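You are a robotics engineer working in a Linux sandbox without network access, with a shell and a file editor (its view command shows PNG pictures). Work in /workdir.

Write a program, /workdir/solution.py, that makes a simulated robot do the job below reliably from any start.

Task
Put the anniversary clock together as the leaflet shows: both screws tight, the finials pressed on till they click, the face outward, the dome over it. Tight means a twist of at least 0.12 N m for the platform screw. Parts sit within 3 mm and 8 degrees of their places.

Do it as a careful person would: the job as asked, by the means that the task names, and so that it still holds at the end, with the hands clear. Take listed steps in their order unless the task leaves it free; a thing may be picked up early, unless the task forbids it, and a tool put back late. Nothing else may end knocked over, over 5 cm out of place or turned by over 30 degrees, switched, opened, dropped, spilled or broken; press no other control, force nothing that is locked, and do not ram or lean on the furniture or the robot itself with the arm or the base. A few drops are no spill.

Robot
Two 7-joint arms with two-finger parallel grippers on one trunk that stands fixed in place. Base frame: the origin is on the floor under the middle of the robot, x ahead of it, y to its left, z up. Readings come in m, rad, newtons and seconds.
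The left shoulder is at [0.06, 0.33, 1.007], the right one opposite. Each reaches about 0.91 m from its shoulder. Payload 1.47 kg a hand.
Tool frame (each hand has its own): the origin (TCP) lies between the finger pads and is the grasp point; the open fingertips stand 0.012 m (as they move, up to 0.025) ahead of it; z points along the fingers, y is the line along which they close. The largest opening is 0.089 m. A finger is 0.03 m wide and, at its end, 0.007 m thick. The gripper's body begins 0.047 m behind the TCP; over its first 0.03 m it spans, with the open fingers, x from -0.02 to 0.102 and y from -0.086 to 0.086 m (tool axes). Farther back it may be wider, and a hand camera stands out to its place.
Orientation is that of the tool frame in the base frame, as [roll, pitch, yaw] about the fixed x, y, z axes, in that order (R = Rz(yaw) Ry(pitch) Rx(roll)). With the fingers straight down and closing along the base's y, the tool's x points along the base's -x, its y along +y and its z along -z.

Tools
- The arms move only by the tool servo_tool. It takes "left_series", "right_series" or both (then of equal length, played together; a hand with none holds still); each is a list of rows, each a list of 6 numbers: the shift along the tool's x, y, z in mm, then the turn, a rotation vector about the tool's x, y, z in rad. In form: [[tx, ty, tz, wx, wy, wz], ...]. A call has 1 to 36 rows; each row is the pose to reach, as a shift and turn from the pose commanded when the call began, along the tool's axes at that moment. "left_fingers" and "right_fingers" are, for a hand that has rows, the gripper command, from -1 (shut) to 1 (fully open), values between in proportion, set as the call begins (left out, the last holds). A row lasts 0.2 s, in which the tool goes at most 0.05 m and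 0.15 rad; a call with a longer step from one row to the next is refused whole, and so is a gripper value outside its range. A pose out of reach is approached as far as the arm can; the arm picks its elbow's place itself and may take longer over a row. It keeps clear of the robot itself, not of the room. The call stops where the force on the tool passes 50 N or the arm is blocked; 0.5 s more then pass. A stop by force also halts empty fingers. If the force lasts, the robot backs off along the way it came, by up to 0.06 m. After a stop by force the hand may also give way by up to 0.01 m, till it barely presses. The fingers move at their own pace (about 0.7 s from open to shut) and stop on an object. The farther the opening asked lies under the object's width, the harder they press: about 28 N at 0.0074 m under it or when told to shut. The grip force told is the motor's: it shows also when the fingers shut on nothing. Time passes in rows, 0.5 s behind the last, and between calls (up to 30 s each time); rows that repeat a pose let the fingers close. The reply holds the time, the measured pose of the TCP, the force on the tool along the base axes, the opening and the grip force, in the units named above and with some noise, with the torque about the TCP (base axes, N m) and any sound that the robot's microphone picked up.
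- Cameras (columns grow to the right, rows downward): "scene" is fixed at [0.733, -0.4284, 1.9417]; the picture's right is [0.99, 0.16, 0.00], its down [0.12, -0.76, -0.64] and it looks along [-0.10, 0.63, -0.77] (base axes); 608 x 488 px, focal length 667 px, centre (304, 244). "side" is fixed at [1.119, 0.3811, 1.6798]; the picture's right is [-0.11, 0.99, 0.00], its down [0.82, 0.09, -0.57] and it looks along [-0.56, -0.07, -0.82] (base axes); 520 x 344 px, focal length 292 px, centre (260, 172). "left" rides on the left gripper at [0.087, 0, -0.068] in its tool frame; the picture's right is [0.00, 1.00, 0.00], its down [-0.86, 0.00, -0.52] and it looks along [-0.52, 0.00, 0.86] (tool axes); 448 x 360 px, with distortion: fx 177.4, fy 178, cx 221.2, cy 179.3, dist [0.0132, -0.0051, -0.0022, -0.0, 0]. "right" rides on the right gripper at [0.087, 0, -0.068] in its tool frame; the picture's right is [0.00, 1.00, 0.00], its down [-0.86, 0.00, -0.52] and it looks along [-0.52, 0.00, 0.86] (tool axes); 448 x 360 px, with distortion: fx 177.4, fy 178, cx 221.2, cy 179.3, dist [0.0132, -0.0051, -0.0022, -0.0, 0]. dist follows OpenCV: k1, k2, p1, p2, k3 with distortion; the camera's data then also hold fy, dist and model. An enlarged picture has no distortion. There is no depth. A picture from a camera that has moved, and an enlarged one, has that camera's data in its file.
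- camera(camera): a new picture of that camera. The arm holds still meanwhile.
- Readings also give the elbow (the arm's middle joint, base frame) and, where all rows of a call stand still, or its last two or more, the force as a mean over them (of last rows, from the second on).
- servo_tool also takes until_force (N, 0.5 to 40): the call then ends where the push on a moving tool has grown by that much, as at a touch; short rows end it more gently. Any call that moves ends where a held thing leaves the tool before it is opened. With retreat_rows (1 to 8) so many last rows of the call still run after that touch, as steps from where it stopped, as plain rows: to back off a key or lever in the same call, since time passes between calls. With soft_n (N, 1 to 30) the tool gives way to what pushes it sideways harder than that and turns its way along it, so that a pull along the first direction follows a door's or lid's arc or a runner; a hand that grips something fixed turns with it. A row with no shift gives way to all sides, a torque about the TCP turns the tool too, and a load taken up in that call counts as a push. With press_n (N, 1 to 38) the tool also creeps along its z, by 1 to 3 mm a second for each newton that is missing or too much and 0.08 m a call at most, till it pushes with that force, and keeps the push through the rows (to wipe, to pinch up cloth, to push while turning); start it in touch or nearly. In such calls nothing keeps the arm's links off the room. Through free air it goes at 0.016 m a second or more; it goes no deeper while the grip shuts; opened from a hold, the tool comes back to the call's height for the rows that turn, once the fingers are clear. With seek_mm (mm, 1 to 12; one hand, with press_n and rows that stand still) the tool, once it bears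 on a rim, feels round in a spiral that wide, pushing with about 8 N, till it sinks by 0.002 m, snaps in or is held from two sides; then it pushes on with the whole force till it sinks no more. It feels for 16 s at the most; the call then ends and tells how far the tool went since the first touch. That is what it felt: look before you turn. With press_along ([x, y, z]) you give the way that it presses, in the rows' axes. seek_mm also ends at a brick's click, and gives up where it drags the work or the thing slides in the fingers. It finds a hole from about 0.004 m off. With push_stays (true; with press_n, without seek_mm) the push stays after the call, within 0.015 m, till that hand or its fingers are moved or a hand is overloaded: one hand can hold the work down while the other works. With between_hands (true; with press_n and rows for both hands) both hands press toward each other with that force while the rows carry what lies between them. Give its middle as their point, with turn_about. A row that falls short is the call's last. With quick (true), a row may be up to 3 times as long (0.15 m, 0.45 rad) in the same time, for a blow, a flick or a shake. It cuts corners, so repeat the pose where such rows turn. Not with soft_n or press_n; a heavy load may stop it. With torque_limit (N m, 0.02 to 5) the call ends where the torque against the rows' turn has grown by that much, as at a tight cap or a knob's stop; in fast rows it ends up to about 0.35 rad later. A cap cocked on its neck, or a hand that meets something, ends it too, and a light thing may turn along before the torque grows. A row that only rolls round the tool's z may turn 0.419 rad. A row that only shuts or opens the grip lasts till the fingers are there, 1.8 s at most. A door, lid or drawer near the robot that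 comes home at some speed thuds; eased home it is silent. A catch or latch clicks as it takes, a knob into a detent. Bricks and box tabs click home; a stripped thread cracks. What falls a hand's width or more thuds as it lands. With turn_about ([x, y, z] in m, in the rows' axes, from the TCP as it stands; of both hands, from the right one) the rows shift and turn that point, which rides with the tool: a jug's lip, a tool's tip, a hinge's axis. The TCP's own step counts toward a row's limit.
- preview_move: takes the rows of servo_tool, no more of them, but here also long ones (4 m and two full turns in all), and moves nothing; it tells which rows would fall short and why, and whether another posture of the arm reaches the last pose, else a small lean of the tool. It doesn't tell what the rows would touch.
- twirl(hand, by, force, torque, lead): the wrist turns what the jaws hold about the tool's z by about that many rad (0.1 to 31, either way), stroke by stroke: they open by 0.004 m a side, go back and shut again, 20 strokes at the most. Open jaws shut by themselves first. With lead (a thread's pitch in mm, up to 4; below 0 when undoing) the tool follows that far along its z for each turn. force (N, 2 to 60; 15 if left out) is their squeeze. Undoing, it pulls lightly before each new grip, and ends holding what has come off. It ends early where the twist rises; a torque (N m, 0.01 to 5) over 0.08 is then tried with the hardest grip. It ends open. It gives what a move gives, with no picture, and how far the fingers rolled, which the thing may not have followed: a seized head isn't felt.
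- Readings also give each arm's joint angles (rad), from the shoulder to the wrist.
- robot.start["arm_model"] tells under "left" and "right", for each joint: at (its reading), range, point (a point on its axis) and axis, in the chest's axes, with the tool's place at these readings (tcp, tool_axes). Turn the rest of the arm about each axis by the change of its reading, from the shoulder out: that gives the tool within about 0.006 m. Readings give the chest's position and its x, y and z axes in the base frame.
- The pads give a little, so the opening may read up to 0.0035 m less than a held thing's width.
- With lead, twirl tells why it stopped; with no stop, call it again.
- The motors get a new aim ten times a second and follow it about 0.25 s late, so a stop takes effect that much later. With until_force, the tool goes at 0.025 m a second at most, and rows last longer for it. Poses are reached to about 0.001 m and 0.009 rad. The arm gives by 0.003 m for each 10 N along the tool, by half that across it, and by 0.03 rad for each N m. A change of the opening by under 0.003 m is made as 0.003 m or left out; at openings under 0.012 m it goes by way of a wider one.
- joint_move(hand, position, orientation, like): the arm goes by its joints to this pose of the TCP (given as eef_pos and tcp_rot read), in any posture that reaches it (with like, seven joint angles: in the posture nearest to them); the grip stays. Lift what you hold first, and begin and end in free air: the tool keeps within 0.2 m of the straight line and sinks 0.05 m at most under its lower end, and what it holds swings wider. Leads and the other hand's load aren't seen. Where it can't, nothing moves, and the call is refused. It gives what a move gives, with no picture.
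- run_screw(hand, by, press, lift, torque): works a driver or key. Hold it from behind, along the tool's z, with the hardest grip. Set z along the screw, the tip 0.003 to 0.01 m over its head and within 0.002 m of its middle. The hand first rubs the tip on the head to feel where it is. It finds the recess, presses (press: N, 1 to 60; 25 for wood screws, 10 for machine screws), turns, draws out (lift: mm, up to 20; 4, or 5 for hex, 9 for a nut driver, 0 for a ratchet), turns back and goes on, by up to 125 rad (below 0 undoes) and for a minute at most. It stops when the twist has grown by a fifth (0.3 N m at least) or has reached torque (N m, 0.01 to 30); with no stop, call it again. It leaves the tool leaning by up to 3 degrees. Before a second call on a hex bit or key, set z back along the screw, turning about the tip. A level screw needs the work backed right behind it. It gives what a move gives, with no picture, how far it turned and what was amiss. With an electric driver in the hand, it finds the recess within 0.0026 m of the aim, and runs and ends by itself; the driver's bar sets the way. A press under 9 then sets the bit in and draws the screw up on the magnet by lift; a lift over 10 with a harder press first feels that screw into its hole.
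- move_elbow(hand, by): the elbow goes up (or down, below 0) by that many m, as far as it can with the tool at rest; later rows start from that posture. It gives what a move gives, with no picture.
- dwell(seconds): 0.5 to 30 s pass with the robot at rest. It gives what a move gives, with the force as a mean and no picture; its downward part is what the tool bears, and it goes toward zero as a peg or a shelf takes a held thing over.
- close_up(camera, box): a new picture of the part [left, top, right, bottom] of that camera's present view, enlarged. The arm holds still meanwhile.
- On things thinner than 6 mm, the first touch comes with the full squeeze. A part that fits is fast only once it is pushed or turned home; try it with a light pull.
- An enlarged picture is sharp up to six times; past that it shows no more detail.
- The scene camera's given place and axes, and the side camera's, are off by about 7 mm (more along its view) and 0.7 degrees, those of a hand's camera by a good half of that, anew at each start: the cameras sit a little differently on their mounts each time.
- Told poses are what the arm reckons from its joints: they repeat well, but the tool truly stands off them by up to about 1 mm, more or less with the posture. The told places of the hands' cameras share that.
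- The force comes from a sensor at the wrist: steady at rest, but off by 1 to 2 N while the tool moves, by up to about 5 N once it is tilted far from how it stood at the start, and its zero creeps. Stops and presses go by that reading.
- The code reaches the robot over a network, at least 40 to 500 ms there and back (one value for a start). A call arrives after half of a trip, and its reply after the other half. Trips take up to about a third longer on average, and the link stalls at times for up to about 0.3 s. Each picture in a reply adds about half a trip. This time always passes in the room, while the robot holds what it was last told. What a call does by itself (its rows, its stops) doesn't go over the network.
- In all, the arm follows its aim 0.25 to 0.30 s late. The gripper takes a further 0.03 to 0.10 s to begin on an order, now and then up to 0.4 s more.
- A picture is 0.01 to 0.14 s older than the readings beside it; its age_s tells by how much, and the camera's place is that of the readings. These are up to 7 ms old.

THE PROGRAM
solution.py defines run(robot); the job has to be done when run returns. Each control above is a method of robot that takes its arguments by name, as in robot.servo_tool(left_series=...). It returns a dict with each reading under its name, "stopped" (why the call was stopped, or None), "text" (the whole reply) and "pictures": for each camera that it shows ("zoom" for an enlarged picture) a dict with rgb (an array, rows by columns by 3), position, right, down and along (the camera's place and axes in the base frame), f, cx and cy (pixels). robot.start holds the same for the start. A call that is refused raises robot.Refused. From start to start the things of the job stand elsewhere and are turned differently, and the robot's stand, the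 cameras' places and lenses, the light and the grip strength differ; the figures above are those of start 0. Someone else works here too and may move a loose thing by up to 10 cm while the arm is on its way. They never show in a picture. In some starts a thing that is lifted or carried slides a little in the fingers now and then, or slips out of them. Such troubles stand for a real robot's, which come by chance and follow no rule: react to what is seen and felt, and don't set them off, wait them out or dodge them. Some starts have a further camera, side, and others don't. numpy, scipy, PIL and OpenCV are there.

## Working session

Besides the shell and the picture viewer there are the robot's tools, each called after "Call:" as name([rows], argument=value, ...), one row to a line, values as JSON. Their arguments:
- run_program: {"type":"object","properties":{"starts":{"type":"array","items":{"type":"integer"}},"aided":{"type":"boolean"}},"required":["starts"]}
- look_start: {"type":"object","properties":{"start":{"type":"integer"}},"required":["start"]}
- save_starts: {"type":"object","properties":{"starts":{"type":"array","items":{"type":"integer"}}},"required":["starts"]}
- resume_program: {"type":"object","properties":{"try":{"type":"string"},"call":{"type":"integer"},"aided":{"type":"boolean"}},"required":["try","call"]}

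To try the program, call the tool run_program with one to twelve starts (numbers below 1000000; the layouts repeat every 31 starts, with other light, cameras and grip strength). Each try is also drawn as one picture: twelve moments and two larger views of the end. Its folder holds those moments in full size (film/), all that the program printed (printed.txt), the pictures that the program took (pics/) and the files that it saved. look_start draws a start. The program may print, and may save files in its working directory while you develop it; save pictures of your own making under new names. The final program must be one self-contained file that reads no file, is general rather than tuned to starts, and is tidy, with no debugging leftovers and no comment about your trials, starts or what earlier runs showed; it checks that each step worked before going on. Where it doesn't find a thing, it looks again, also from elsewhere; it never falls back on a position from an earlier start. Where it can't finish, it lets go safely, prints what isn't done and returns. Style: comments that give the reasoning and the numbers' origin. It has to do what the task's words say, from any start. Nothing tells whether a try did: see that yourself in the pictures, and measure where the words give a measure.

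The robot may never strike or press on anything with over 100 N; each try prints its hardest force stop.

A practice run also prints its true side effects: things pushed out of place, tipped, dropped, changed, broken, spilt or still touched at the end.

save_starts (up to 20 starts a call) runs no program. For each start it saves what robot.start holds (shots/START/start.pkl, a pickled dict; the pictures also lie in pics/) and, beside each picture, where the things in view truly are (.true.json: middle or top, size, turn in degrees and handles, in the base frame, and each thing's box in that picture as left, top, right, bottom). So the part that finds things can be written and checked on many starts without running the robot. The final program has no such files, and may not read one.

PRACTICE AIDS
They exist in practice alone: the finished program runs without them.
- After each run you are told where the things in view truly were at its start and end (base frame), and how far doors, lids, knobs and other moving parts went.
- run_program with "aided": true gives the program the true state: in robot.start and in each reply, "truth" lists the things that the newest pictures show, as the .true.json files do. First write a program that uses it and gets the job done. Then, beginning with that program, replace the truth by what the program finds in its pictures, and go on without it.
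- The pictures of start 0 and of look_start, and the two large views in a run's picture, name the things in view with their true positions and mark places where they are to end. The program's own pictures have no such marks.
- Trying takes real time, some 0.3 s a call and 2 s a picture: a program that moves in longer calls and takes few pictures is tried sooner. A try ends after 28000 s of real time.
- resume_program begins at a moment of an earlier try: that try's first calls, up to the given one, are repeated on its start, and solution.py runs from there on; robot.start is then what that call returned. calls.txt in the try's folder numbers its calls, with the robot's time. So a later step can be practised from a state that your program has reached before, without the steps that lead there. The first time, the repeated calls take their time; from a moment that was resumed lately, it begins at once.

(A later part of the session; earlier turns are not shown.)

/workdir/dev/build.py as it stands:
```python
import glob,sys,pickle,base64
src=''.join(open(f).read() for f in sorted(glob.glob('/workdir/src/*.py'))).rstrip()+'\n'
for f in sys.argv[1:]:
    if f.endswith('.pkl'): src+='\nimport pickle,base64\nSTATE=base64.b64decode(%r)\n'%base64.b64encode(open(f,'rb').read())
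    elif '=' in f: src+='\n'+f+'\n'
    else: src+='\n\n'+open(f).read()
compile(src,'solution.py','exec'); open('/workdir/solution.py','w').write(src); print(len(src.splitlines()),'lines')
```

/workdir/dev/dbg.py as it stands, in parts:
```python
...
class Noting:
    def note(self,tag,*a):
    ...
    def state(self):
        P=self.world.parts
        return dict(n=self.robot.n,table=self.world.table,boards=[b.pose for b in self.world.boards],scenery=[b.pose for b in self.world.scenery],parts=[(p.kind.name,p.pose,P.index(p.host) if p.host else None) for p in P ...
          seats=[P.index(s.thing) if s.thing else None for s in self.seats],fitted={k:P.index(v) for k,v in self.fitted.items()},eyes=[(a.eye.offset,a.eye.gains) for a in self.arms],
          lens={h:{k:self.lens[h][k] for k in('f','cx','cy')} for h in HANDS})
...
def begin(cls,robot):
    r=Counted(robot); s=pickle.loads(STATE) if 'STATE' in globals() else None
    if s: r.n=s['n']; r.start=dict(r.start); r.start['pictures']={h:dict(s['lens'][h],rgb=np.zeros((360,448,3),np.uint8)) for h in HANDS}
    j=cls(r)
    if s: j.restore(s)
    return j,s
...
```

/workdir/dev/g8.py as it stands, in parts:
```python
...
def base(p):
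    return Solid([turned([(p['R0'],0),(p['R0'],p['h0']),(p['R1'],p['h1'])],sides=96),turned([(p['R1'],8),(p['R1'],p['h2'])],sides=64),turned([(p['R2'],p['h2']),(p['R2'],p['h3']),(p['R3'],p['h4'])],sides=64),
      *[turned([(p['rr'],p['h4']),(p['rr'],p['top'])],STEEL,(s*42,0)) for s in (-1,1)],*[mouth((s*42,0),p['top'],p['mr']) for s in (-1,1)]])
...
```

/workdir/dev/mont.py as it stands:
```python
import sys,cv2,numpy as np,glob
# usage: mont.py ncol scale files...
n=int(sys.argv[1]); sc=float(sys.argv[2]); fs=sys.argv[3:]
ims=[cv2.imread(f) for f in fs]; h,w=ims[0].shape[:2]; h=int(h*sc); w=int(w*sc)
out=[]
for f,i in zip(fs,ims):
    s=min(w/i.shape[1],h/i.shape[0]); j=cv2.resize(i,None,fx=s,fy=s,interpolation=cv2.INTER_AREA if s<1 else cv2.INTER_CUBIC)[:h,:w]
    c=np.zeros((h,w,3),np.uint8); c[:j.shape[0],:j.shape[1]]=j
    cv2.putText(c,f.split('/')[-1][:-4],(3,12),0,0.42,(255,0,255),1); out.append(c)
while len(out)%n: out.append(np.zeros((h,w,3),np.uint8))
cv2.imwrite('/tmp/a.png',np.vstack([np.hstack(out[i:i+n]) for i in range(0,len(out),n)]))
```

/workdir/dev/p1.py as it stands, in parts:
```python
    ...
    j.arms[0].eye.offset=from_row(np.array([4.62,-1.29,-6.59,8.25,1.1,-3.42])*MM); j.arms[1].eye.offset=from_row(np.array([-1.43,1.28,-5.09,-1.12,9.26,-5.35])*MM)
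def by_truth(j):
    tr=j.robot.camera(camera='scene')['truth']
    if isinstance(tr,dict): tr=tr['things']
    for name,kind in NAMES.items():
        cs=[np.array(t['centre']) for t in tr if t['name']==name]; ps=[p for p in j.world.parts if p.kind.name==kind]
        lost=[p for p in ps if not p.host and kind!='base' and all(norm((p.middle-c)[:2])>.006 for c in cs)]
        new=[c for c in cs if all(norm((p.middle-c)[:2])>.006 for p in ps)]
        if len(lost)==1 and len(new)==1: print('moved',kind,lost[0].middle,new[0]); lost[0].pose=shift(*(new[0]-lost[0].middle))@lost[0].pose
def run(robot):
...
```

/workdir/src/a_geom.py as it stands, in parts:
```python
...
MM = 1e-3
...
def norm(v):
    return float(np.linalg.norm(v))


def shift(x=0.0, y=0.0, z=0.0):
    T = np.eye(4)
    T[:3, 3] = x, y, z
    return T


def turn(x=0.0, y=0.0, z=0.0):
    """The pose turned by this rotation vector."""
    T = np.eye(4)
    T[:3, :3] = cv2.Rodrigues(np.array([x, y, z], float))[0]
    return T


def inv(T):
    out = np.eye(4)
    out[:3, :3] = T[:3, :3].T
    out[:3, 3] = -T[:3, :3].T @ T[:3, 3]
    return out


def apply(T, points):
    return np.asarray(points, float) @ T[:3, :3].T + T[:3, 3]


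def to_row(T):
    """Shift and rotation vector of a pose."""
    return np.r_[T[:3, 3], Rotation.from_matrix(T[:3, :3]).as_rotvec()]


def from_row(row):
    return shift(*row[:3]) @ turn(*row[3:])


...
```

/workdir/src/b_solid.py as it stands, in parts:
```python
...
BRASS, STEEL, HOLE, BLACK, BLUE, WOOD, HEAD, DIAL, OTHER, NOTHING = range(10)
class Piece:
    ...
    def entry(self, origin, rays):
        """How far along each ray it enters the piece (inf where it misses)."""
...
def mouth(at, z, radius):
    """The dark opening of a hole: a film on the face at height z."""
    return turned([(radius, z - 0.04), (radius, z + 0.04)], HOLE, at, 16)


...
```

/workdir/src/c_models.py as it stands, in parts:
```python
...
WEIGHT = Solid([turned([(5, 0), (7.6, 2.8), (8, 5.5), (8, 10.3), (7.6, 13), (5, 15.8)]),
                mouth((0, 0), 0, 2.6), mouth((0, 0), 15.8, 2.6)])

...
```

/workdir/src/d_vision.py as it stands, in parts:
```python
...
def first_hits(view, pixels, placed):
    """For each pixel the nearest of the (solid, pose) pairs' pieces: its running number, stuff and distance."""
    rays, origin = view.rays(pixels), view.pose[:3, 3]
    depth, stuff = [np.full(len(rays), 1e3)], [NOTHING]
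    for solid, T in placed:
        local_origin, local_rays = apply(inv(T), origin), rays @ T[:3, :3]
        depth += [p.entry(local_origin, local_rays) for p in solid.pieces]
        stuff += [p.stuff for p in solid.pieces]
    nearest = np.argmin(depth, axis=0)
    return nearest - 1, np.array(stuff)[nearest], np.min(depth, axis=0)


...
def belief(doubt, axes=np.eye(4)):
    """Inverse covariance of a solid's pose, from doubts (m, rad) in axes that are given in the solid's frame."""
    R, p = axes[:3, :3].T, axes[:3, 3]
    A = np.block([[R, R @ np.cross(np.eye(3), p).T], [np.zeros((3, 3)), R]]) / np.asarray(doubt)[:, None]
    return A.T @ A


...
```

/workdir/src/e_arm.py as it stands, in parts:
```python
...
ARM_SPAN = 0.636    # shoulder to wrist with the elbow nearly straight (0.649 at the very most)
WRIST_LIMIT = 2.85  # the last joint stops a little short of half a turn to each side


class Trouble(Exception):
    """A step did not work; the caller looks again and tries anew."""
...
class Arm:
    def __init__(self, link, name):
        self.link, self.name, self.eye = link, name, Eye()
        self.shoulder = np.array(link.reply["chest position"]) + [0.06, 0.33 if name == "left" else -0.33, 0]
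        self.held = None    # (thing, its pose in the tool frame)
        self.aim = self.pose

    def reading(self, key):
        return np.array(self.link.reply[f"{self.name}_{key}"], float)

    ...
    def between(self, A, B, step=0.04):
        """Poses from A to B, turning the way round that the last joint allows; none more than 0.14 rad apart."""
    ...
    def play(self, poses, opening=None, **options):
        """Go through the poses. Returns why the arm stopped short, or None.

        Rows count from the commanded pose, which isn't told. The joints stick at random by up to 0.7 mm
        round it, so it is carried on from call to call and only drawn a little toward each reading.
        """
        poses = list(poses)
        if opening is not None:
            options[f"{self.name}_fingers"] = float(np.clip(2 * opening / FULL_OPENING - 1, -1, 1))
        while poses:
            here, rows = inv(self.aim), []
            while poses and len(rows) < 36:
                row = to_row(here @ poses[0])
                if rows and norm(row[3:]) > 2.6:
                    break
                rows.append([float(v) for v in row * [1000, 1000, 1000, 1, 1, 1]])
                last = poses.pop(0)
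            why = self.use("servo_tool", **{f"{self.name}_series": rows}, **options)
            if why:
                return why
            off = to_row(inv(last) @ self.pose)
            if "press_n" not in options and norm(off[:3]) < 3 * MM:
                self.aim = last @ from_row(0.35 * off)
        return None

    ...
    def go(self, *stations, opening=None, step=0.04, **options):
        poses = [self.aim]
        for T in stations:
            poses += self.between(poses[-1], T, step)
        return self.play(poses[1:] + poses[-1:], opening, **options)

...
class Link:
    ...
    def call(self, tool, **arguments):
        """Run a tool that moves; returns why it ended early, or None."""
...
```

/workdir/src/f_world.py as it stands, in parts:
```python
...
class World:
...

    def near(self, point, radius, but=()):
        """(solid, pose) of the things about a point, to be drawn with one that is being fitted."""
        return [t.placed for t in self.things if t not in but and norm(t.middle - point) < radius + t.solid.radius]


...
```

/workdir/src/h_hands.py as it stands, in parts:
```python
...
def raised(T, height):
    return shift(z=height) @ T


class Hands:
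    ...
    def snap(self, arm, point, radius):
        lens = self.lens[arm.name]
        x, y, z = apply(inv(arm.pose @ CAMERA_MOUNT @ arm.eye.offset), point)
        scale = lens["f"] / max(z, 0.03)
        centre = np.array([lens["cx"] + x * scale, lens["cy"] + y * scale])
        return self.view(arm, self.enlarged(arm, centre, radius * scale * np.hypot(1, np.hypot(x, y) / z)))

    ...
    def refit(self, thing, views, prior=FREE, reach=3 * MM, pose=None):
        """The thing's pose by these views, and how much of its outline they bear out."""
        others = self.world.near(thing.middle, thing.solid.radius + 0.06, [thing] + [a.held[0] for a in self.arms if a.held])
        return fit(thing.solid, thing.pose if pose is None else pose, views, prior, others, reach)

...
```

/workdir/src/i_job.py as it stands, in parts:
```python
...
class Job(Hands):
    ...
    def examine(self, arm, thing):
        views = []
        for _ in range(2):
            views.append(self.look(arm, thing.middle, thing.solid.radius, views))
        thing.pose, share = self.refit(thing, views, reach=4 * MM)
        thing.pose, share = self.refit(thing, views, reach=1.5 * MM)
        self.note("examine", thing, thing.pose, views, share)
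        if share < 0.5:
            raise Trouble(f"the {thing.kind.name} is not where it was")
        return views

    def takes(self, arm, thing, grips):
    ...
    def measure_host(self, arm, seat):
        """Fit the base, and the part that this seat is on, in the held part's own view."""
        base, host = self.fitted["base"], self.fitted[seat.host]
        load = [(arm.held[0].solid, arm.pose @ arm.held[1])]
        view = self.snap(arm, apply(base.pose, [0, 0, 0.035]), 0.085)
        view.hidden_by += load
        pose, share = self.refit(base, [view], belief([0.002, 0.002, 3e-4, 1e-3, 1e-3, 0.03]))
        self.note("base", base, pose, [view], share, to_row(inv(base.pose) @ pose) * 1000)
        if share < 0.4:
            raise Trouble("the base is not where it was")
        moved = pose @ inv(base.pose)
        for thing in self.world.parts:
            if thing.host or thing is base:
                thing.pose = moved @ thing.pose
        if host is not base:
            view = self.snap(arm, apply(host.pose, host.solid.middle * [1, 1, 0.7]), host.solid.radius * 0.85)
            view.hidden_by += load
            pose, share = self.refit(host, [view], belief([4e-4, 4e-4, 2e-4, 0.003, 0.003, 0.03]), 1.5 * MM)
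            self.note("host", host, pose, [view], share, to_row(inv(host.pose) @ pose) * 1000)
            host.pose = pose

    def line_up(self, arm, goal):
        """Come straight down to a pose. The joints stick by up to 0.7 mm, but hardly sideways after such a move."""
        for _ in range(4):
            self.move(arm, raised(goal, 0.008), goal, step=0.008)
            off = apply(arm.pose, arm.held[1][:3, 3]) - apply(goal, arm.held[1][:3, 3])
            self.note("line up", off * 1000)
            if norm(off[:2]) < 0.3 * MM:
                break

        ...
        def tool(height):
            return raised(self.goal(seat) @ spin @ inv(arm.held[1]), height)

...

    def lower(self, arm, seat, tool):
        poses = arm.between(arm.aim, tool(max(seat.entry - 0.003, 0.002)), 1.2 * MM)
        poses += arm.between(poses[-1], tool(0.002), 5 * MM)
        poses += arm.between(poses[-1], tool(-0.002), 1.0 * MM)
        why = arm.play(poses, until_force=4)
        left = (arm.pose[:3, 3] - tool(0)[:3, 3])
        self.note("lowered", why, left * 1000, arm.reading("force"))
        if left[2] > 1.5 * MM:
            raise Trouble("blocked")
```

Call:
resume_program(try="runs/013_start1", call=23, aided=true)

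```text
start 1: the program crashed; ended at 53 s after 5 calls; force stops 0; side effects: none; picture: runs/014_start1/film.png
truly, at the start (base frame, m): clock base middle [0.605, 0.03, 0.788], turned 75.0 degrees; pendulum middle [0.699, 0.225, 0.771], turned -103.0 degrees; pendulum weight middle [0.554, 0.402, 0.756], turned 38.0 degrees; pendulum weight middle [0.556, 0.458, 0.756], turned -72.0 degrees; pendulum weight middle [0.644, 0.371, 0.756], turned -66.0 degrees; pendulum weight middle [0.685, 0.451, 0.756], turned -96.0 degrees; pillar middle [0.66, 0.48, 0.781], turned -90.0 degrees; pillar middle [0.66, 0.42, 0.781], turned -90.0 degrees; platform middle [0.751, 0.485, 0.762], turned -68.0 degrees; clock movement middle [0.659, -0.34, 0.769], turned 31.0 degrees; clock face middle [0.765, 0.315, 0.776], turned -90.0 degrees; clear dome middle [0.721, -0.163, 0.845], turned -113.0 degrees; platform screw middle [0.58, -0.229, 0.752], turned 109.0 degrees; platform screw middle [0.539, -0.291, 0.744], turned 162.0 degrees; finial middle [0.8, -0.317, 0.754], turned -61.0 degrees; finial middle [0.868, -0.168, 0.746], turned 114.0 degrees
truly, at the end (base frame, m): clock base middle [0.605, 0.03, 0.788], turned 75.0 degrees; pendulum middle [0.605, 0.03, 0.797], turned -105.0 degrees; pendulum weight middle [0.611, 0.418, 0.756], turned 31.0 degrees; pendulum weight middle [0.556, 0.458, 0.756], turned -72.0 degrees; pendulum weight middle [0.644, 0.371, 0.756], turned -66.0 degrees; pendulum weight middle [0.685, 0.451, 0.756], turned -96.0 degrees; pillar middle [0.66, 0.48, 0.781], turned -90.0 degrees; pillar middle [0.66, 0.42, 0.781], turned -90.0 degrees; platform middle [0.751, 0.485, 0.762], turned -68.0 degrees; clock movement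 middle [0.659, -0.34, 0.769], turned 31.0 degrees; clock face middle [0.765, 0.315, 0.776], turned -90.0 degrees; clear dome middle [0.721, -0.163, 0.845], turned -113.0 degrees; platform screw middle [0.58, -0.229, 0.752], turned 109.0 degrees; platform screw middle [0.539, -0.291, 0.744], turned 162.0 degrees; finial middle [0.8, -0.317, 0.754], turned -61.0 degrees; finial middle [0.868, -0.168, 0.746], turned 114.0 degrees
#28 t=53 examine weight [552.3 401.9 750.8] tilt 3.7 0.0224
Traceback (most recent call last):
  File "solution.py", line 1352, in run
    views=j.examine(arm,th); t=time.time(); plan=j.direct_plan(arm,th,seat)
  File "solution.py", line 1196, in examine
    raise Trouble(f"the {thing.kind.name} is not where it was")
<run_path>.Trouble: the weight is not where it was
```

```bash
cd /workdir && python - <<'E'
p='dev/p1.py'; s=open(p).read()
s=s.replace('''        by_truth(j)
        views=j.examine(arm,th); t''','''        try: views=j.examine(arm,th)
        except Trouble: by_truth(j); views=j.examine(arm,th)
        t''')
open(p,'w').write(s)
E
python dev/build.py dev/dbg.py dev/p1.py runs/013_start1/s00*_seat1.pkl
```

```text
1359 lines
```

Call:
resume_program(try="runs/013_start1", call=23, aided=true)

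```text
start 1: the program crashed; ended at 57 s after 9 calls; force stops 0; side effects: none; picture: runs/015_start1/film.png
truly, at the start (base frame, m): clock base middle [0.605, 0.03, 0.788], turned 75.0 degrees; pendulum middle [0.699, 0.225, 0.771], turned -103.0 degrees; pendulum weight middle [0.554, 0.402, 0.756], turned 38.0 degrees; pendulum weight middle [0.556, 0.458, 0.756], turned -72.0 degrees; pendulum weight middle [0.644, 0.371, 0.756], turned -66.0 degrees; pendulum weight middle [0.685, 0.451, 0.756], turned -96.0 degrees; pillar middle [0.66, 0.48, 0.781], turned -90.0 degrees; pillar middle [0.66, 0.42, 0.781], turned -90.0 degrees; platform middle [0.751, 0.485, 0.762], turned -68.0 degrees; clock movement middle [0.659, -0.34, 0.769], turned 31.0 degrees; clock face middle [0.765, 0.315, 0.776], turned -90.0 degrees; clear dome middle [0.721, -0.163, 0.845], turned -113.0 degrees; platform screw middle [0.58, -0.229, 0.752], turned 109.0 degrees; platform screw middle [0.539, -0.291, 0.744], turned 162.0 degrees; finial middle [0.8, -0.317, 0.754], turned -61.0 degrees; finial middle [0.868, -0.168, 0.746], turned 114.0 degrees
truly, at the end (base frame, m): clock base middle [0.605, 0.03, 0.788], turned 75.0 degrees; pendulum middle [0.605, 0.03, 0.797], turned -105.0 degrees; pendulum weight middle [0.611, 0.418, 0.756], turned 31.0 degrees; pendulum weight middle [0.556, 0.458, 0.756], turned -72.0 degrees; pendulum weight middle [0.644, 0.371, 0.756], turned -66.0 degrees; pendulum weight middle [0.685, 0.451, 0.756], turned -96.0 degrees; pillar middle [0.66, 0.48, 0.781], turned -90.0 degrees; pillar middle [0.66, 0.42, 0.781], turned -90.0 degrees; platform middle [0.751, 0.485, 0.762], turned -68.0 degrees; clock movement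 middle [0.659, -0.34, 0.769], turned 31.0 degrees; clock face middle [0.765, 0.315, 0.776], turned -90.0 degrees; clear dome middle [0.721, -0.163, 0.845], turned -113.0 degrees; platform screw middle [0.58, -0.229, 0.752], turned 109.0 degrees; platform screw middle [0.539, -0.291, 0.744], turned 162.0 degrees; finial middle [0.8, -0.317, 0.754], turned -61.0 degrees; finial middle [0.868, -0.168, 0.746], turned 114.0 degrees
#27 t=52 examine weight [552.7 400.7 752.5] tilt 5.2 0.0217
#32 t=57 examine weight [552.9 397.6 751.4] tilt 11.7 0.0288
Traceback (most recent call last):
  File "solution.py", line 1351, in run
    try: views=j.examine(arm,th)
               ~~~~~~~~~^^^^^^^^
  File "solution.py", line 1196, in examine
    raise Trouble(f"the {thing.kind.name} is not where it was")
<run_path>.Trouble: the weight is not where it was

During handling of the above exception, another exception occurred:

Traceback (most recent call last):
  File "solution.py", line 1352, in run
    except Trouble: by_truth(j); views=j.examine(arm,th)
                                       ~~~~~~~~~^^^^^^^^
  File "solution.py", line 1196, in examine
    raise Trouble(f"the {thing.kind.name} is not where it was")
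<run_path>.Trouble: the weight is not where it was
```

```bash
cd /workdir && python - <<'E'
p='dev/p1.py'; s=open(p).read()
s=s.replace('''    tr=j.robot.camera(camera='scene')['truth']
    if isinstance(tr,dict): tr=tr['things']
''','''    tr=[]
    for c in ('scene','side','left','right'):
        t=j.robot.camera(camera=c)['truth']; t=t['things'] if isinstance(t,dict) else t
        tr+=[x for x in t if not any(x['name']==y['name'] and norm(np.array(x['centre'])-y['centre'])<.003 for y in tr)]
''')
s=s.replace("        if len(lost)==1 and","        if new: print(kind,'new',new,'lost',len(lost))\n        if len(lost)==1 and")
open(p,'w').write(s)
p='src/i_job.py'; s=open(p).read()
s=s.replace('''        thing.pose, share = self.refit(thing, views, reach=4 * MM)
        thing.pose, share = self.refit(thing, views, reach=1.5 * MM)
        self.note("examine", thing, thing.pose, views, share)
        if share < 0.5:
            raise Trouble(f"the {thing.kind.name} is not where it was")
''','''        pose, share = self.refit(thing, views, reach=4 * MM)
        pose, share = self.refit(thing, views, reach=1.5 * MM, pose=pose)
        self.note("examine", thing, pose, views, share)
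        if share < 0.5:
            raise Trouble(f"the {thing.kind.name} is not where it was")
        thing.pose = pose
''')
open(p,'w').write(s)
E
python dev/build.py dev/dbg.py dev/p1.py runs/013_start1/s00*_seat1.pkl
```

```text
1363 lines
```

Call:
resume_program(try="runs/013_start1", call=23, aided=true)

```text
start 1: the program crashed; ended at 115 s after 46 calls; force stops 0; side effects: ck weight1 is still touched; picture: runs/016_start1/film.png
truly, at the start (base frame, m): clock base middle [0.605, 0.03, 0.788], turned 75.0 degrees; pendulum middle [0.699, 0.225, 0.771], turned -103.0 degrees; pendulum weight middle [0.554, 0.402, 0.756], turned 38.0 degrees; pendulum weight middle [0.556, 0.458, 0.756], turned -72.0 degrees; pendulum weight middle [0.644, 0.371, 0.756], turned -66.0 degrees; pendulum weight middle [0.685, 0.451, 0.756], turned -96.0 degrees; pillar middle [0.66, 0.48, 0.781], turned -90.0 degrees; pillar middle [0.66, 0.42, 0.781], turned -90.0 degrees; platform middle [0.751, 0.485, 0.762], turned -68.0 degrees; clock movement middle [0.659, -0.34, 0.769], turned 31.0 degrees; clock face middle [0.765, 0.315, 0.776], turned -90.0 degrees; clear dome middle [0.721, -0.163, 0.845], turned -113.0 degrees; platform screw middle [0.58, -0.229, 0.752], turned 109.0 degrees; platform screw middle [0.539, -0.291, 0.744], turned 162.0 degrees; finial middle [0.8, -0.317, 0.754], turned -61.0 degrees; finial middle [0.868, -0.168, 0.746], turned 114.0 degrees
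truly, at the end (base frame, m): clock base middle [0.605, 0.03, 0.788], turned 75.0 degrees; pendulum middle [0.605, 0.03, 0.797], turned -105.0 degrees; pendulum weight middle [0.617, 0.01, 0.784], turned 0.0 degrees; pendulum weight middle [0.594, 0.049, 0.795], turned -119.0 degrees; pendulum weight middle [0.644, 0.371, 0.756], turned -66.0 degrees; pendulum weight middle [0.685, 0.451, 0.756], turned -96.0 degrees; pillar middle [0.66, 0.48, 0.781], turned -90.0 degrees; pillar middle [0.66, 0.42, 0.781], turned -90.0 degrees; platform middle [0.751, 0.485, 0.762], turned -68.0 degrees; clock movement middle [0.659, -0.34, 0.769], turned 31.0 degrees; clock face middle [0.765, 0.315, 0.776], turned -90.0 degrees; clear dome middle [0.721, -0.163, 0.845], turned -113.0 degrees; platform screw middle [0.58, -0.229, 0.752], turned 109.0 degrees; platform screw middle [0.539, -0.291, 0.744], turned 162.0 degrees; finial middle [0.8, -0.317, 0.754], turned -61.0 degrees; finial middle [0.868, -0.168, 0.746], turned 114.0 degrees
8 0.0216
weight new [array([0.61, 0.42, 0.76])] lost 1
moved weight [0.55 0.4  0.76] [0.61 0.42 0.76]
#35 t=59 examine weight [609.9 417.6 756. ] tilt 3.3 0.7672
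plan 1.0429752493310729 [  -11.5      0.      28.89    -0.   -3141.59    -0.  ] 2.8s
#37 t=64 last look weight [609.9 417.7 756. ] tilt 3.4 0.766 0.7553
#40 t=69 grip weight 0.016 0.0164 [ 0.4  -0.14 -0.71 -0.23 -6.51 -2.59]
#43 t=75 in hand weight [614.5   9.7 806.1] tilt 0.4 0.7087 [ 0.3  -0.14  0.7  -0.22  5.25  0.03]
#44 t=75 base base [604.9  30.  787.5] tilt 0.0 0.8532 [ 0.29 -0.41 -0.11  0.02  0.08  2.86]
#45 t=75 host pendulum [604.3  29.9 796.6] tilt 0.0 0.6667 [ 0.25 -0.51  0.08  0.73  0.27  0.57]
#46 t=77 line up [-0.88 -0.6  -0.63]
#47 t=79 line up [-0.77  0.38  0.07]
#48 t=80 line up [-0.67  0.58 -0.33]
#49 t=82 line up [ 0.13 -0.32 -0.03]
#50 t=85 lowered stopped in row 12 (left hand): the force on the tool changed by as much as was asked; the commanded pose now lies on the row's line, as far along as the tool got [ 0.33 -0.09  0.04] [-0.1  0.2  0.2]
#56 t=96 examine weight [555.  457.5 755.6] tilt 3.4 0.7989
plan 1.0414633309904806 [   11.5      0.      28.89    -0.   -3141.59    -0.  ] 2.0s
#58 t=100 last look weight [554.9 457.5 755.7] tilt 3.2 0.7669 0.8598
#61 t=104 grip weight 0.016 0.0161 [ 0.05 -0.24 -0.43 -4.28  1.02  7.57]
#64 t=110 in hand weight [593.5  48.8 807.8] tilt 0.2 0.729 [ 0.27 -0.   -0.96 -0.74 -7.29 -0.08]
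#65 t=110 base base [604.5  30.  787.8] tilt 0.0 0.8129 [-0.14  0.38  0.29  0.05  0.05 -1.8 ]
#66 t=110 host pendulum [604.4  29.6 796.9] tilt 0.1 0.678 [ 0.09  0.51 -0.03 -0.15  0.56  1.57]
#67 t=112 line up [ 0.54  0.07 -1.  ]
#68 t=113 line up [ 0.17 -0.07 -1.1 ]
#69 t=115 lowered stopped in row 6 (left hand): the force on the tool changed by as much as was asked; the commanded pose now lies on the row's line, as far along as the tool got [-0.    0.   12.57] [-0.2  0.  -0.5]
Traceback (most recent call last):
  File "solution.py", line 1359, in run
    j.pick(plan,th,views); j.insert(plan,seat)
                           ~~~~~~~~^^^^^^^^^^^
  File "solution.py", line 1254, in insert
    self.lower(arm, seat, tool)
    ~~~~~~~~~~^^^^^^^^^^^^^^^^^
  File "solution.py", line 1268, in lower
    raise Trouble("blocked")
<run_path>.Trouble: blocked
```

```bash
cd /workdir && cat > dev/e1.py <<'E'
class Dev(Noting,Job): pass
def run(robot):
    j,s=begin(Dev,robot); arm=j.arms[0]
    G=raised(arm.pose,0.02); state={'C':arm.pose}
    def play(poses):
        rows=[[float(v) for v in to_row(inv(state['C'])@P)*[1000,1000,1000,1,1,1]] for P in poses]
        j.link.call('servo_tool',left_series=rows); state['C']=poses[-1]
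    def err():
        e=arm.pose; r=(to_row(inv(G)@e)[3:]@G[:3,:3].T)*1000
        return np.r_[(e[:3,3]-G[:3,3])*1000,r]
    rng=np.random.default_rng(0)
    def S(x,y,z,a=(0,0,0)): return shift(x*MM,y*MM,z*MM)@G@turn(*a)
    def trial(name,seq):
        out=[]
        for k in range(6):
            d=rng.normal(0,8,3); a=rng.normal(0,.02,3)
            play([S(d[0],d[1],abs(d[2])+8,a)]*2+seq); out.append(err())
        out=np.array(out); print(name,'mean',out.mean(0),'sd',out.std(0)); return out
    play([G]*2)
    out=[]
    for k in range(6): j.link.call('dwell',seconds=.5); out.append(err())
    print(np.array(out))
    trial('axial8',[S(0,0,8),S(0,0,0),S(0,0,0)])
    trial('axial8 slow',[S(0,0,8),S(0,0,8),S(0,0,6),S(0,0,4),S(0,0,2),S(0,0,0),S(0,0,0)])
    trial('axial30',[S(0,0,30),S(0,0,30),S(0,0,15),S(0,0,0),S(0,0,0)])
    trial('diag',[S(6,6,8),S(6,6,8),S(3,3,4),S(0,0,0),S(0,0,0)])
    trial('axial wait',[S(0,0,8),S(0,0,0)]+[S(0,0,0)]*8)
    trial('spiral',[S(r*np.cos(1.6*k),r*np.sin(1.6*k),0) for k,r in enumerate(np.linspace(4,0,12))]+[G])
    trial('diag rot',[S(6,6,8,(.03,.03,.03)),S(6,6,8,(.03,.03,.03)),S(3,3,4,(.015,.015,.015)),S(0,0,0),S(0,0,0)])
E
python dev/build.py dev/dbg.py dev/e1.py runs/013_start1/s00*_seat1.pkl
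```

```text
1355 lines
```

Call:
resume_program(try="runs/016_start1", call=66)

```text
start 1: the program ran to its end; ended at 220 s after 49 calls; force stops 0; side effects: ck weight1 is still touched; picture: runs/017_start1/film.png
truly, at the start (base frame, m): clock base middle [0.605, 0.03, 0.788], turned 75.0 degrees; pendulum middle [0.699, 0.225, 0.771], turned -103.0 degrees; pendulum weight middle [0.554, 0.402, 0.756], turned 38.0 degrees; pendulum weight middle [0.556, 0.458, 0.756], turned -72.0 degrees; pendulum weight middle [0.644, 0.371, 0.756], turned -66.0 degrees; pendulum weight middle [0.685, 0.451, 0.756], turned -96.0 degrees; pillar middle [0.66, 0.48, 0.781], turned -90.0 degrees; pillar middle [0.66, 0.42, 0.781], turned -90.0 degrees; platform middle [0.751, 0.485, 0.762], turned -68.0 degrees; clock movement middle [0.659, -0.34, 0.769], turned 31.0 degrees; clock face middle [0.765, 0.315, 0.776], turned -90.0 degrees; clear dome middle [0.721, -0.163, 0.845], turned -113.0 degrees; platform screw middle [0.58, -0.229, 0.752], turned 109.0 degrees; platform screw middle [0.539, -0.291, 0.744], turned 162.0 degrees; finial middle [0.8, -0.317, 0.754], turned -61.0 degrees; finial middle [0.868, -0.168, 0.746], turned 114.0 degrees
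truly, at the end (base frame, m): clock base middle [0.606, 0.031, 0.788], turned 74.0 degrees; pendulum middle [0.606, 0.03, 0.797], turned -106.0 degrees; pendulum weight middle [0.617, 0.011, 0.784], turned -1.0 degrees; pendulum weight middle [0.595, 0.049, 0.827], turned -122.0 degrees; pillar middle [0.66, 0.48, 0.781], turned -90.0 degrees; pillar middle [0.66, 0.42, 0.781], turned -90.0 degrees; platform middle [0.751, 0.485, 0.762], turned -68.0 degrees; clock movement middle [0.659, -0.34, 0.769], turned 31.0 degrees; clock face middle [0.765, 0.315, 0.776], turned -90.0 degrees; clear dome middle [0.721, -0.163, 0.845], turned -113.0 degrees; platform screw middle [0.58, -0.229, 0.752], turned 109.0 degrees; platform screw middle [0.539, -0.291, 0.744], turned 162.0 degrees; finial middle [0.8, -0.317, 0.754], turned -61.0 degrees; finial middle [0.868, -0.168, 0.746], turned 114.0 degrees; stubby screwdriver middle [0.59, -0.16, 0.764], turned -90.0 degrees; clock board middle [0.68, -0.22, 0.75], turned -90.0 degrees
   #25 dwell {'seconds': 0.5} -> {'stopped': None, 't': 112.3}
   #26 dwell {'seconds': 0.5} -> {'stopped': None, 't': 113.4}
   #27 dwell {'seconds': 0.5} -> {'stopped': None, 't': 114.6}
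   #28 dwell {'seconds': 0.5} -> {'stopped': None, 't': 115.7}
   #29 dwell {'seconds': 0.5} -> {'stopped': None, 't': 116.8}
   #30 dwell {'seconds': 0.5} -> {'stopped': None, 't': 118.0}
[[-0.1  -0.6  -0.4   0.    0.    0.  ]
 [-0.1  -0.6  -0.4  -0.26 -0.97  0.  ]
 [-0.1  -0.6  -0.4  -0.26 -0.97  0.  ]
 [-0.1  -0.6  -0.4  -0.26 -0.97  0.  ]
 [-0.1  -0.6  -0.4  -0.26 -0.97  0.  ]
 [-0.1  -0.6  -0.4   0.    0.    0.  ]]
axial8 mean [ 0.38  0.07  0.28  2.97  1.45 -2.33] sd [0.21 0.24 0.35 1.12 0.89 1.37]
axial8 slow mean [ 0.27  0.07 -0.08  4.21  2.84 -2.49] sd [0.11 0.16 0.09 1.55 0.99 1.61]
axial30 mean [ 0.13 -0.07  0.15  4.03  1.51 -4.16] sd [0.21 0.18 0.2  1.62 1.59 2.11]
diag mean [ 0.12 -0.12 -0.13  4.08  2.35 -5.33] sd [0.25 0.27 0.19 1.92 1.67 1.37]
axial wait mean [ 0.03  0.15 -0.22  5.26  0.32 -2.48] sd [0.14 0.33 0.13 1.53 1.25 2.14]
spiral mean [ 0.23 -0.13 -0.1   3.49  2.86 -3.16] sd [0.17 0.25 0.13 2.78 1.28 1.34]
diag rot mean [ 0.15  0.02 -0.15  3.34  1.52 -3.66] sd [0.3  0.24 0.35 0.92 2.74 2.63]
```

```bash
cd /workdir && cat > dev/e1.py <<'E'
class Dev(Noting,Job): pass
def run(robot):
    j,s=begin(Dev,robot); arm=j.arms[0]
    P=arm.pose
    def st(tag,r=None): print(tag,(arm.pose[:3,3]-P[:3,3])*1000,arm.reading('force'),arm.opening,j.link.reply['stopped'],{q:v for q,v in j.link.reply.items() if not q.startswith(('left','right','chest','text','pictures','truth','stopped'))})
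    v=j.snap(arm,apply(P,[0.0115,0,0.025]),.02); cv2.imwrite('a.png',v.rgb[:,:,::-1])
    for k in range(3):
        arm.go(raised(arm.aim,-.002),step=.001,until_force=3+2*k); st('push')
    arm.play([arm.aim]*2,press_n=6,seek_mm=3); st('seek'); print(j.link.reply['text'][:700])
    v=j.snap(arm,apply(P,[0.0115,0,0.025]),.02); cv2.imwrite('b.png',v.rgb[:,:,::-1])
E
python dev/build.py dev/dbg.py dev/e1.py runs/013_start1/s00*_seat1.pkl
```

```text
1336 lines
```

Call:
resume_program(try="runs/016_start1", call=69)

```text
start 1: the program ran to its end; ended at 128 s after 6 calls; force stops 0; side effects: ck weight1 is still touched; picture: runs/018_start1/film.png
truly, at the start (base frame, m): clock base middle [0.605, 0.03, 0.788], turned 75.0 degrees; pendulum middle [0.699, 0.225, 0.771], turned -103.0 degrees; pendulum weight middle [0.554, 0.402, 0.756], turned 38.0 degrees; pendulum weight middle [0.556, 0.458, 0.756], turned -72.0 degrees; pendulum weight middle [0.644, 0.371, 0.756], turned -66.0 degrees; pendulum weight middle [0.685, 0.451, 0.756], turned -96.0 degrees; pillar middle [0.66, 0.48, 0.781], turned -90.0 degrees; pillar middle [0.66, 0.42, 0.781], turned -90.0 degrees; platform middle [0.751, 0.485, 0.762], turned -68.0 degrees; clock movement middle [0.659, -0.34, 0.769], turned 31.0 degrees; clock face middle [0.765, 0.315, 0.776], turned -90.0 degrees; clear dome middle [0.721, -0.163, 0.845], turned -113.0 degrees; platform screw middle [0.58, -0.229, 0.752], turned 109.0 degrees; platform screw middle [0.539, -0.291, 0.744], turned 162.0 degrees; finial middle [0.8, -0.317, 0.754], turned -61.0 degrees; finial middle [0.868, -0.168, 0.746], turned 114.0 degrees
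truly, at the end (base frame, m): clock base middle [0.605, 0.031, 0.788], turned 75.0 degrees; pendulum middle [0.604, 0.031, 0.797], turned -100.0 degrees; pendulum weight middle [0.617, 0.012, 0.785], turned 4.0 degrees; pendulum weight middle [0.591, 0.049, 0.784], turned -122.0 degrees; pendulum weight middle [0.685, 0.451, 0.756], turned -96.0 degrees; pillar middle [0.66, 0.48, 0.781], turned -90.0 degrees; pillar middle [0.66, 0.42, 0.781], turned -90.0 degrees; platform middle [0.751, 0.485, 0.762], turned -68.0 degrees; clock movement middle [0.659, -0.34, 0.769], turned 31.0 degrees; clock face middle [0.765, 0.315, 0.776], turned -90.0 degrees; clear dome middle [0.721, -0.163, 0.845], turned -113.0 degrees; platform screw middle [0.58, -0.229, 0.752], turned 109.0 degrees; platform screw middle [0.539, -0.291, 0.744], turned 162.0 degrees; finial middle [0.8, -0.317, 0.754], turned -61.0 degrees; finial middle [0.868, -0.168, 0.746], turned 114.0 degrees; stubby screwdriver middle [0.59, -0.16, 0.764], turned -90.0 degrees
push [ 0.  -0.1  0. ] [-0.2  0.   0.1] 0.0161 stopped in row 4 (left hand): the force on the tool changed by as much as was asked; the commanded pose now lies on the row's line, as far along as the tool got {'t': 118.0}
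push [ 0.1 -0.1  0. ] [-1.8  0.9  3.5] 0.0161 None {'t': 119.5}
push [ 0.5 -0.4 -0.5] [-2.7  1.4  6.2] 0.0161 None {'t': 120.9}
   #28 servo_tool heard None stopped stopped in row 2 (left hand): it sank and bears again, or is held from two sides; the commanded pose is now the measured one
seek [-2.8  0.6 -1. ] [0.3 0.3 0.7] 0.0157 stopped in row 2 (left hand): it sank and bears again, or is held from two sides; the commanded pose is now the measured one {'t': 127.8, 'the left tool went since the first touch': [-0.0031, 0.0009, -0.0007]}
t: 127.8
left_eef_pos: [0.579, 0.0531, 0.8037]
left_tcp_rot: [3.135, -0.037, -0.279]
left_force: [0.3, 0.3, 0.7]
left_mean force: [-0.81, 0.82, 5.38]
left_ft_torque: [0.0, -0.03, 0.0]
left_gripper_width: 0.0157
left_finger_force: 20.9
left_joint angles: [0.461, 0.565, 0.033, 1.763, -0.026, 0.777, 0.227]
left_elbow: [0.2389, 0.2389, 1.2259]
right_eef_pos: [0.3207, -0.4694, 1.1177]
right_tcp_rot: [3.138, 0.002, -0.49]
right_force: [0.0, -0.7, 0.1]
right_mean force: [0.0, -0.72, 0.01]
right_ft_torque: [0.1, 0.01, 0.0]
right_gripper_width: 0.0889
right_finger_force: 0.1
right_joint angles: [0.188, -0.682, -0.426, 2.131, -0.267, 1.648, 0.319]
right_elbow: [-0.081, -0.379, 1.2649]
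left joints allo
```

```bash
cd /workdir && R=runs/016_start1; python dev/mont.py 3 1.0 $R/n0064_inhand_weight0.jpg $R/n0066_host_pendulum0.jpg $R/n0065_base_base0.jpg runs/018_start1/a.png runs/018_start1/b.png $R/n0058_lastlook_weight0.jpg
```

```text
(no output)
```

View /tmp/a.png

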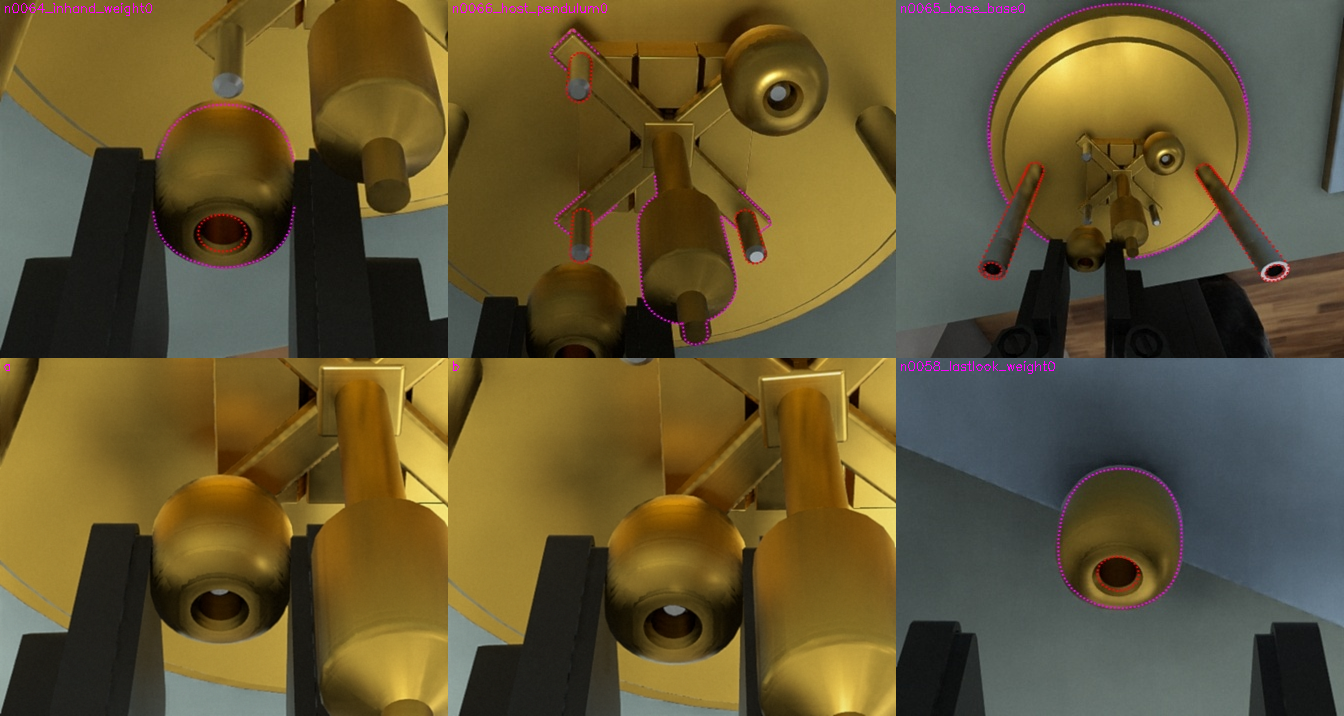

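```bash
cd /workdir
python - <<'E'
p='src/e_arm.py'; s=open(p).read()
s=s.replace('''        self.aim = self.pose

''','''        self.aim, self.doubt = self.pose, STICK ** 2

''',1)
s=s.replace('''                self.aim = last @ from_row(0.35 * off)
''','''                doubt += (0.003 * norm((here @ last)[:3, 3])) ** 2 + 1e-8
                trust = doubt / (doubt + STICK ** 2)
                self.aim, self.doubt = last @ from_row(off * np.repeat([trust, 0.35], 3)), (1 - trust) * doubt
''')
s=s.replace("here, rows = inv(self.aim), []","here, doubt, rows = inv(self.aim), self.doubt, []")
s=s.replace('''        self.aim = self.pose
        return why''','''        self.aim, self.doubt = self.pose, STICK ** 2
        return why''')
s=s.replace('''WRIST_LIMIT = 2.85  # the last joint stops a little short of half a turn to each side
''','''WRIST_LIMIT = 2.85  # the last joint stops a little short of half a turn to each side
STICK = 0.3 * MM    # scatter of the tool round its commanded place, as the joints stick
''')
s=s.replace('''The joints stick at random by up to 0.7 mm
        round it, so it is carried on from call to call and only drawn a little toward each reading.''','''The tool scatters round it, so it is carried
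        on from call to call and drawn toward each reading: the more, the longer the way that led there.''')
open(p,'w').write(s)
p='src/c_models.py'; s=open(p).read()
s=s.replace("mouth((0, 0), 0, 2.6), mouth((0, 0), 15.8, 2.6)])","mouth((0, 0), 0.9, 2.6), mouth((0, 0), 14.9, 2.6)])")
open(p,'w').write(s)
p='src/d_vision.py'; s=open(p).read()
s=s.replace("depth += [p.entry(local_origin, local_rays) for p in solid.pieces]","# A countersunk mouth lies a little inside its piece, and still shows.\n        depth += [p.entry(local_origin, local_rays) - 2 * MM * (p.stuff == HOLE) for p in solid.pieces]")
open(p,'w').write(s)
p='src/f_world.py'; s=open(p).read()
s=s.replace('''    def near(self''','''    def shift_with_load(self, thing, pose):
        """Give a thing a new pose, and take along what is fitted on it."""
        for other in self.parts:
            if other.host is thing:
                self.shift_with_load(other, pose @ inv(thing.pose) @ other.pose)
        thing.pose = pose

    def near(self''')
open(p,'w').write(s)
p='src/i_job.py'; s=open(p).read()
s=s.replace('''        moved = pose @ inv(base.pose)
        for thing in self.world.parts:
            if thing.host or thing is base:
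                thing.pose = moved @ thing.pose
''','''        self.world.shift_with_load(base, pose)
''')
s=s.replace("belief([4e-4, 4e-4, 2e-4, 0.003, 0.003, 0.03]), 1.5 * MM)","belief([6e-4, 6e-4, 2e-4, 0.003, 0.003, 0.06]), 2.5 * MM)")
s=s.replace("            host.pose = pose\n","            self.world.shift_with_load(host, pose)\n")
s=s.replace("< 0.3 * MM:\n                break","< 0.35 * MM:\n                break")
i=s.index("    def lower(self")
s=s[:i]+'''    def lower(self, arm, seat, tool):
        """Down onto the seat: gently, then firmly enough for a chamfer to guide the part, then feeling round."""
        def short_by():
            return (arm.pose[:3, 3] - tool(0)[:3, 3])[2]

        for force in (4, 10):
            poses = [arm.aim]
            for height, step in ((seat.entry - 0.004, 1.2 * MM), (0.002, 5 * MM), (-0.001 - 0.0003 * force, MM)):
                if height < short_by() - MM:
                    poses += arm.between(poses[-1], tool(height), step)
            why = arm.play(poses[1:], until_force=force)
            self.note("lowered", bool(why), (arm.pose[:3, 3] - tool(0)[:3, 3]) * 1000, arm.reading("force"))
            if short_by() < 1.3 * MM:
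                return
        why = arm.play([arm.aim] * 2, press_n=8, seek_mm=3, press_along=[float(v) for v in -arm.pose[2, :3]])
        self.note("sought", why, (arm.pose[:3, 3] - tool(0)[:3, 3]) * 1000, arm.reading("force"))
        if short_by() > 1.3 * MM:
            raise Trouble(f"the {seat.kind.name} does not go down")


'''
open(p,'w').write(s)
E
ls runs/016_start1/*.pkl; python dev/build.py dev/dbg.py dev/p1.py runs/016_start1/s00*_seat2.pkl
```

```text
runs/016_start1/s0023_seat1.pkl
runs/016_start1/s0052_seat2.pkl
1380 lines
```

Call:
resume_program(try="runs/016_start1", call=52, aided=true)

```text
start 1: the program crashed; ended at 139 s after 30 calls; force stops 0; side effects: none; picture: runs/019_start1/film.png
truly, at the start (base frame, m): clock base middle [0.605, 0.03, 0.788], turned 75.0 degrees; pendulum middle [0.699, 0.225, 0.771], turned -103.0 degrees; pendulum weight middle [0.554, 0.402, 0.756], turned 38.0 degrees; pendulum weight middle [0.556, 0.458, 0.756], turned -72.0 degrees; pendulum weight middle [0.644, 0.371, 0.756], turned -66.0 degrees; pendulum weight middle [0.685, 0.451, 0.756], turned -96.0 degrees; pillar middle [0.66, 0.48, 0.781], turned -90.0 degrees; pillar middle [0.66, 0.42, 0.781], turned -90.0 degrees; platform middle [0.751, 0.485, 0.762], turned -68.0 degrees; clock movement middle [0.659, -0.34, 0.769], turned 31.0 degrees; clock face middle [0.765, 0.315, 0.776], turned -90.0 degrees; clear dome middle [0.721, -0.163, 0.845], turned -113.0 degrees; platform screw middle [0.58, -0.229, 0.752], turned 109.0 degrees; platform screw middle [0.539, -0.291, 0.744], turned 162.0 degrees; finial middle [0.8, -0.317, 0.754], turned -61.0 degrees; finial middle [0.868, -0.168, 0.746], turned 114.0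 degrees
truly, at the end (base frame, m): clock base middle [0.605, 0.031, 0.788], turned 75.0 degrees; pendulum middle [0.606, 0.03, 0.797], turned -104.0 degrees; pendulum weight middle [0.711, 0.231, 0.748], turned 161.0 degrees; pendulum weight middle [0.594, 0.049, 0.784], turned -103.0 degrees; pendulum weight middle [0.645, 0.371, 0.756], turned -75.0 degrees; pendulum weight middle [0.685, 0.451, 0.756], turned -96.0 degrees; pillar middle [0.66, 0.48, 0.781], turned -90.0 degrees; pillar middle [0.66, 0.42, 0.781], turned -90.0 degrees; platform middle [0.751, 0.485, 0.762], turned -68.0 degrees; clock movement middle [0.659, -0.34, 0.769], turned 31.0 degrees; clock face middle [0.765, 0.315, 0.776], turned -90.0 degrees; clear dome middle [0.721, -0.163, 0.845], turned -113.0 degrees; platform screw middle [0.58, -0.229, 0.752], turned 109.0 degrees; platform screw middle [0.539, -0.291, 0.744], turned 162.0 degrees; finial middle [0.8, -0.317, 0.754], turned -61.0 degrees; finial middle [0.868, -0.168, 0.746], turned 114.0 degrees
#56 t=94 examine weight [554.9 457.5 755.6] tilt 1.2 0.9309
plan 0.9749154391465185 [   11.5      0.      28.89    -0.   -3141.59    -0.  ] 1.9s
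#58 t=98 last look weight [554.9 457.6 755.6] tilt 1.0 0.8814 0.972
#61 t=103 grip weight 0.016 0.0164 [ 0.09 -0.26  0.02  1.   -1.62  4.29]
#64 t=108 in hand weight [594.1  48.9 808.5] tilt 0.1 0.7009 [ 0.22 -0.02 -0.76 -0.66  0.95 -0.13]
#65 t=108 base base [604.5  30.2 787.8] tilt 0.0 0.8296 [ 0.12  0.42  0.22  0.04  0.   -0.62]
#66 t=108 host pendulum [603.9  30.  796.9] tilt 0.1 0.6651 [0.06 0.04 0.04 0.6  0.28 5.62]
#67 t=110 line up [0.23 0.69 0.21]
#68 t=111 line up [-0.57 -0.11  0.41]
#69 t=113 line up [ 0.01 -0.16 -0.06]
#70 t=116 lowered True [ 0.11 -0.43  1.05] [-0.2  0.   0.2]
#76 t=126 examine weight [643.1 370.5 756. ] tilt 0.3 0.7071
plan 1.45056135623072 [  10.4     0.     28.81    0.   3001.97    0.  ] 3.6s
#78 t=133 last look weight [643.3 370.5 756. ] tilt 1.3 0.7533 0.9151
#81 t=138 grip weight 0.016 0.0161 [-0.2  -0.25 -0.41 -2.88  0.93 -1.81]
   #82 servo_tool heard None stopped stopped in row 5 (left hand): the held thing left the tool; the commanded pose is now the measured one
Traceback (most recent call last):
  File "solution.py", line 1376, in run
    j.pick(plan,th,views); j.insert(plan,seat)
    ~~~~~~^^^^^^^^^^^^^^^
  File "solution.py", line 1134, in pick
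    self.move(arm, backed(arm.aim, 0.012), backed(arm.aim, 0.04), step=0.012)
    ~~~~~~~~~^^^^^^^^^^^^^^^^^^^^^^^^^^^^^^^^^^^^^^^^^^^^^^^^^^^^^^^^^^^^^^^^
  File "solution.py", line 1027, in move
    raise Trouble(f"the {arm.name} arm stopped: {why}")
<run_path>.Trouble: the left arm stopped: stopped in row 5 (left hand): the held thing left the tool; the commanded pose is now the measured one
```

```bash
cd /workdir && R=runs/019_start1; cut -c1-220 $R/calls.txt | sed -n '36,54p;76,84p'; ls $R/film; python dev/mont.py 3 1.0 $R/n0066_host_pendulum0.jpg $R/n0078_lastlook_weight0.jpg $R/n0076_examine_weight0.jpg
```

```text
36 64.3 s servo_tool
37 64.5 s close_up
38 65.9 s servo_tool
39 67.5 s servo_tool
40 68.6 s servo_tool
41 70.5 s servo_tool
42 74.0 s servo_tool
43 74.2 s close_up
44 74.4 s close_up
45 74.6 s close_up
46 76.2 s servo_tool
47 77.8 s servo_tool
48 79.3 s servo_tool
49 81.0 s servo_tool
50 84.0 s servo_tool
51 85.1 s servo_tool
52 86.8 s servo_tool
53 91.1 s servo_tool
54 91.2 s close_up
76 125.7 s close_up
77 133.2 s servo_tool
78 133.3 s close_up
79 134.7 s servo_tool
80 136.4 s servo_tool
81 137.5 s servo_tool
82 138.9 s servo_tool
00_44s.png
01_49s.png
02_64s.png
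03_70s.png
04_76s.png
05_84s.png
06_99s.png
07_104s.png
08_111s.png
09_117s.png
10_133s.png
11_139s.png
```

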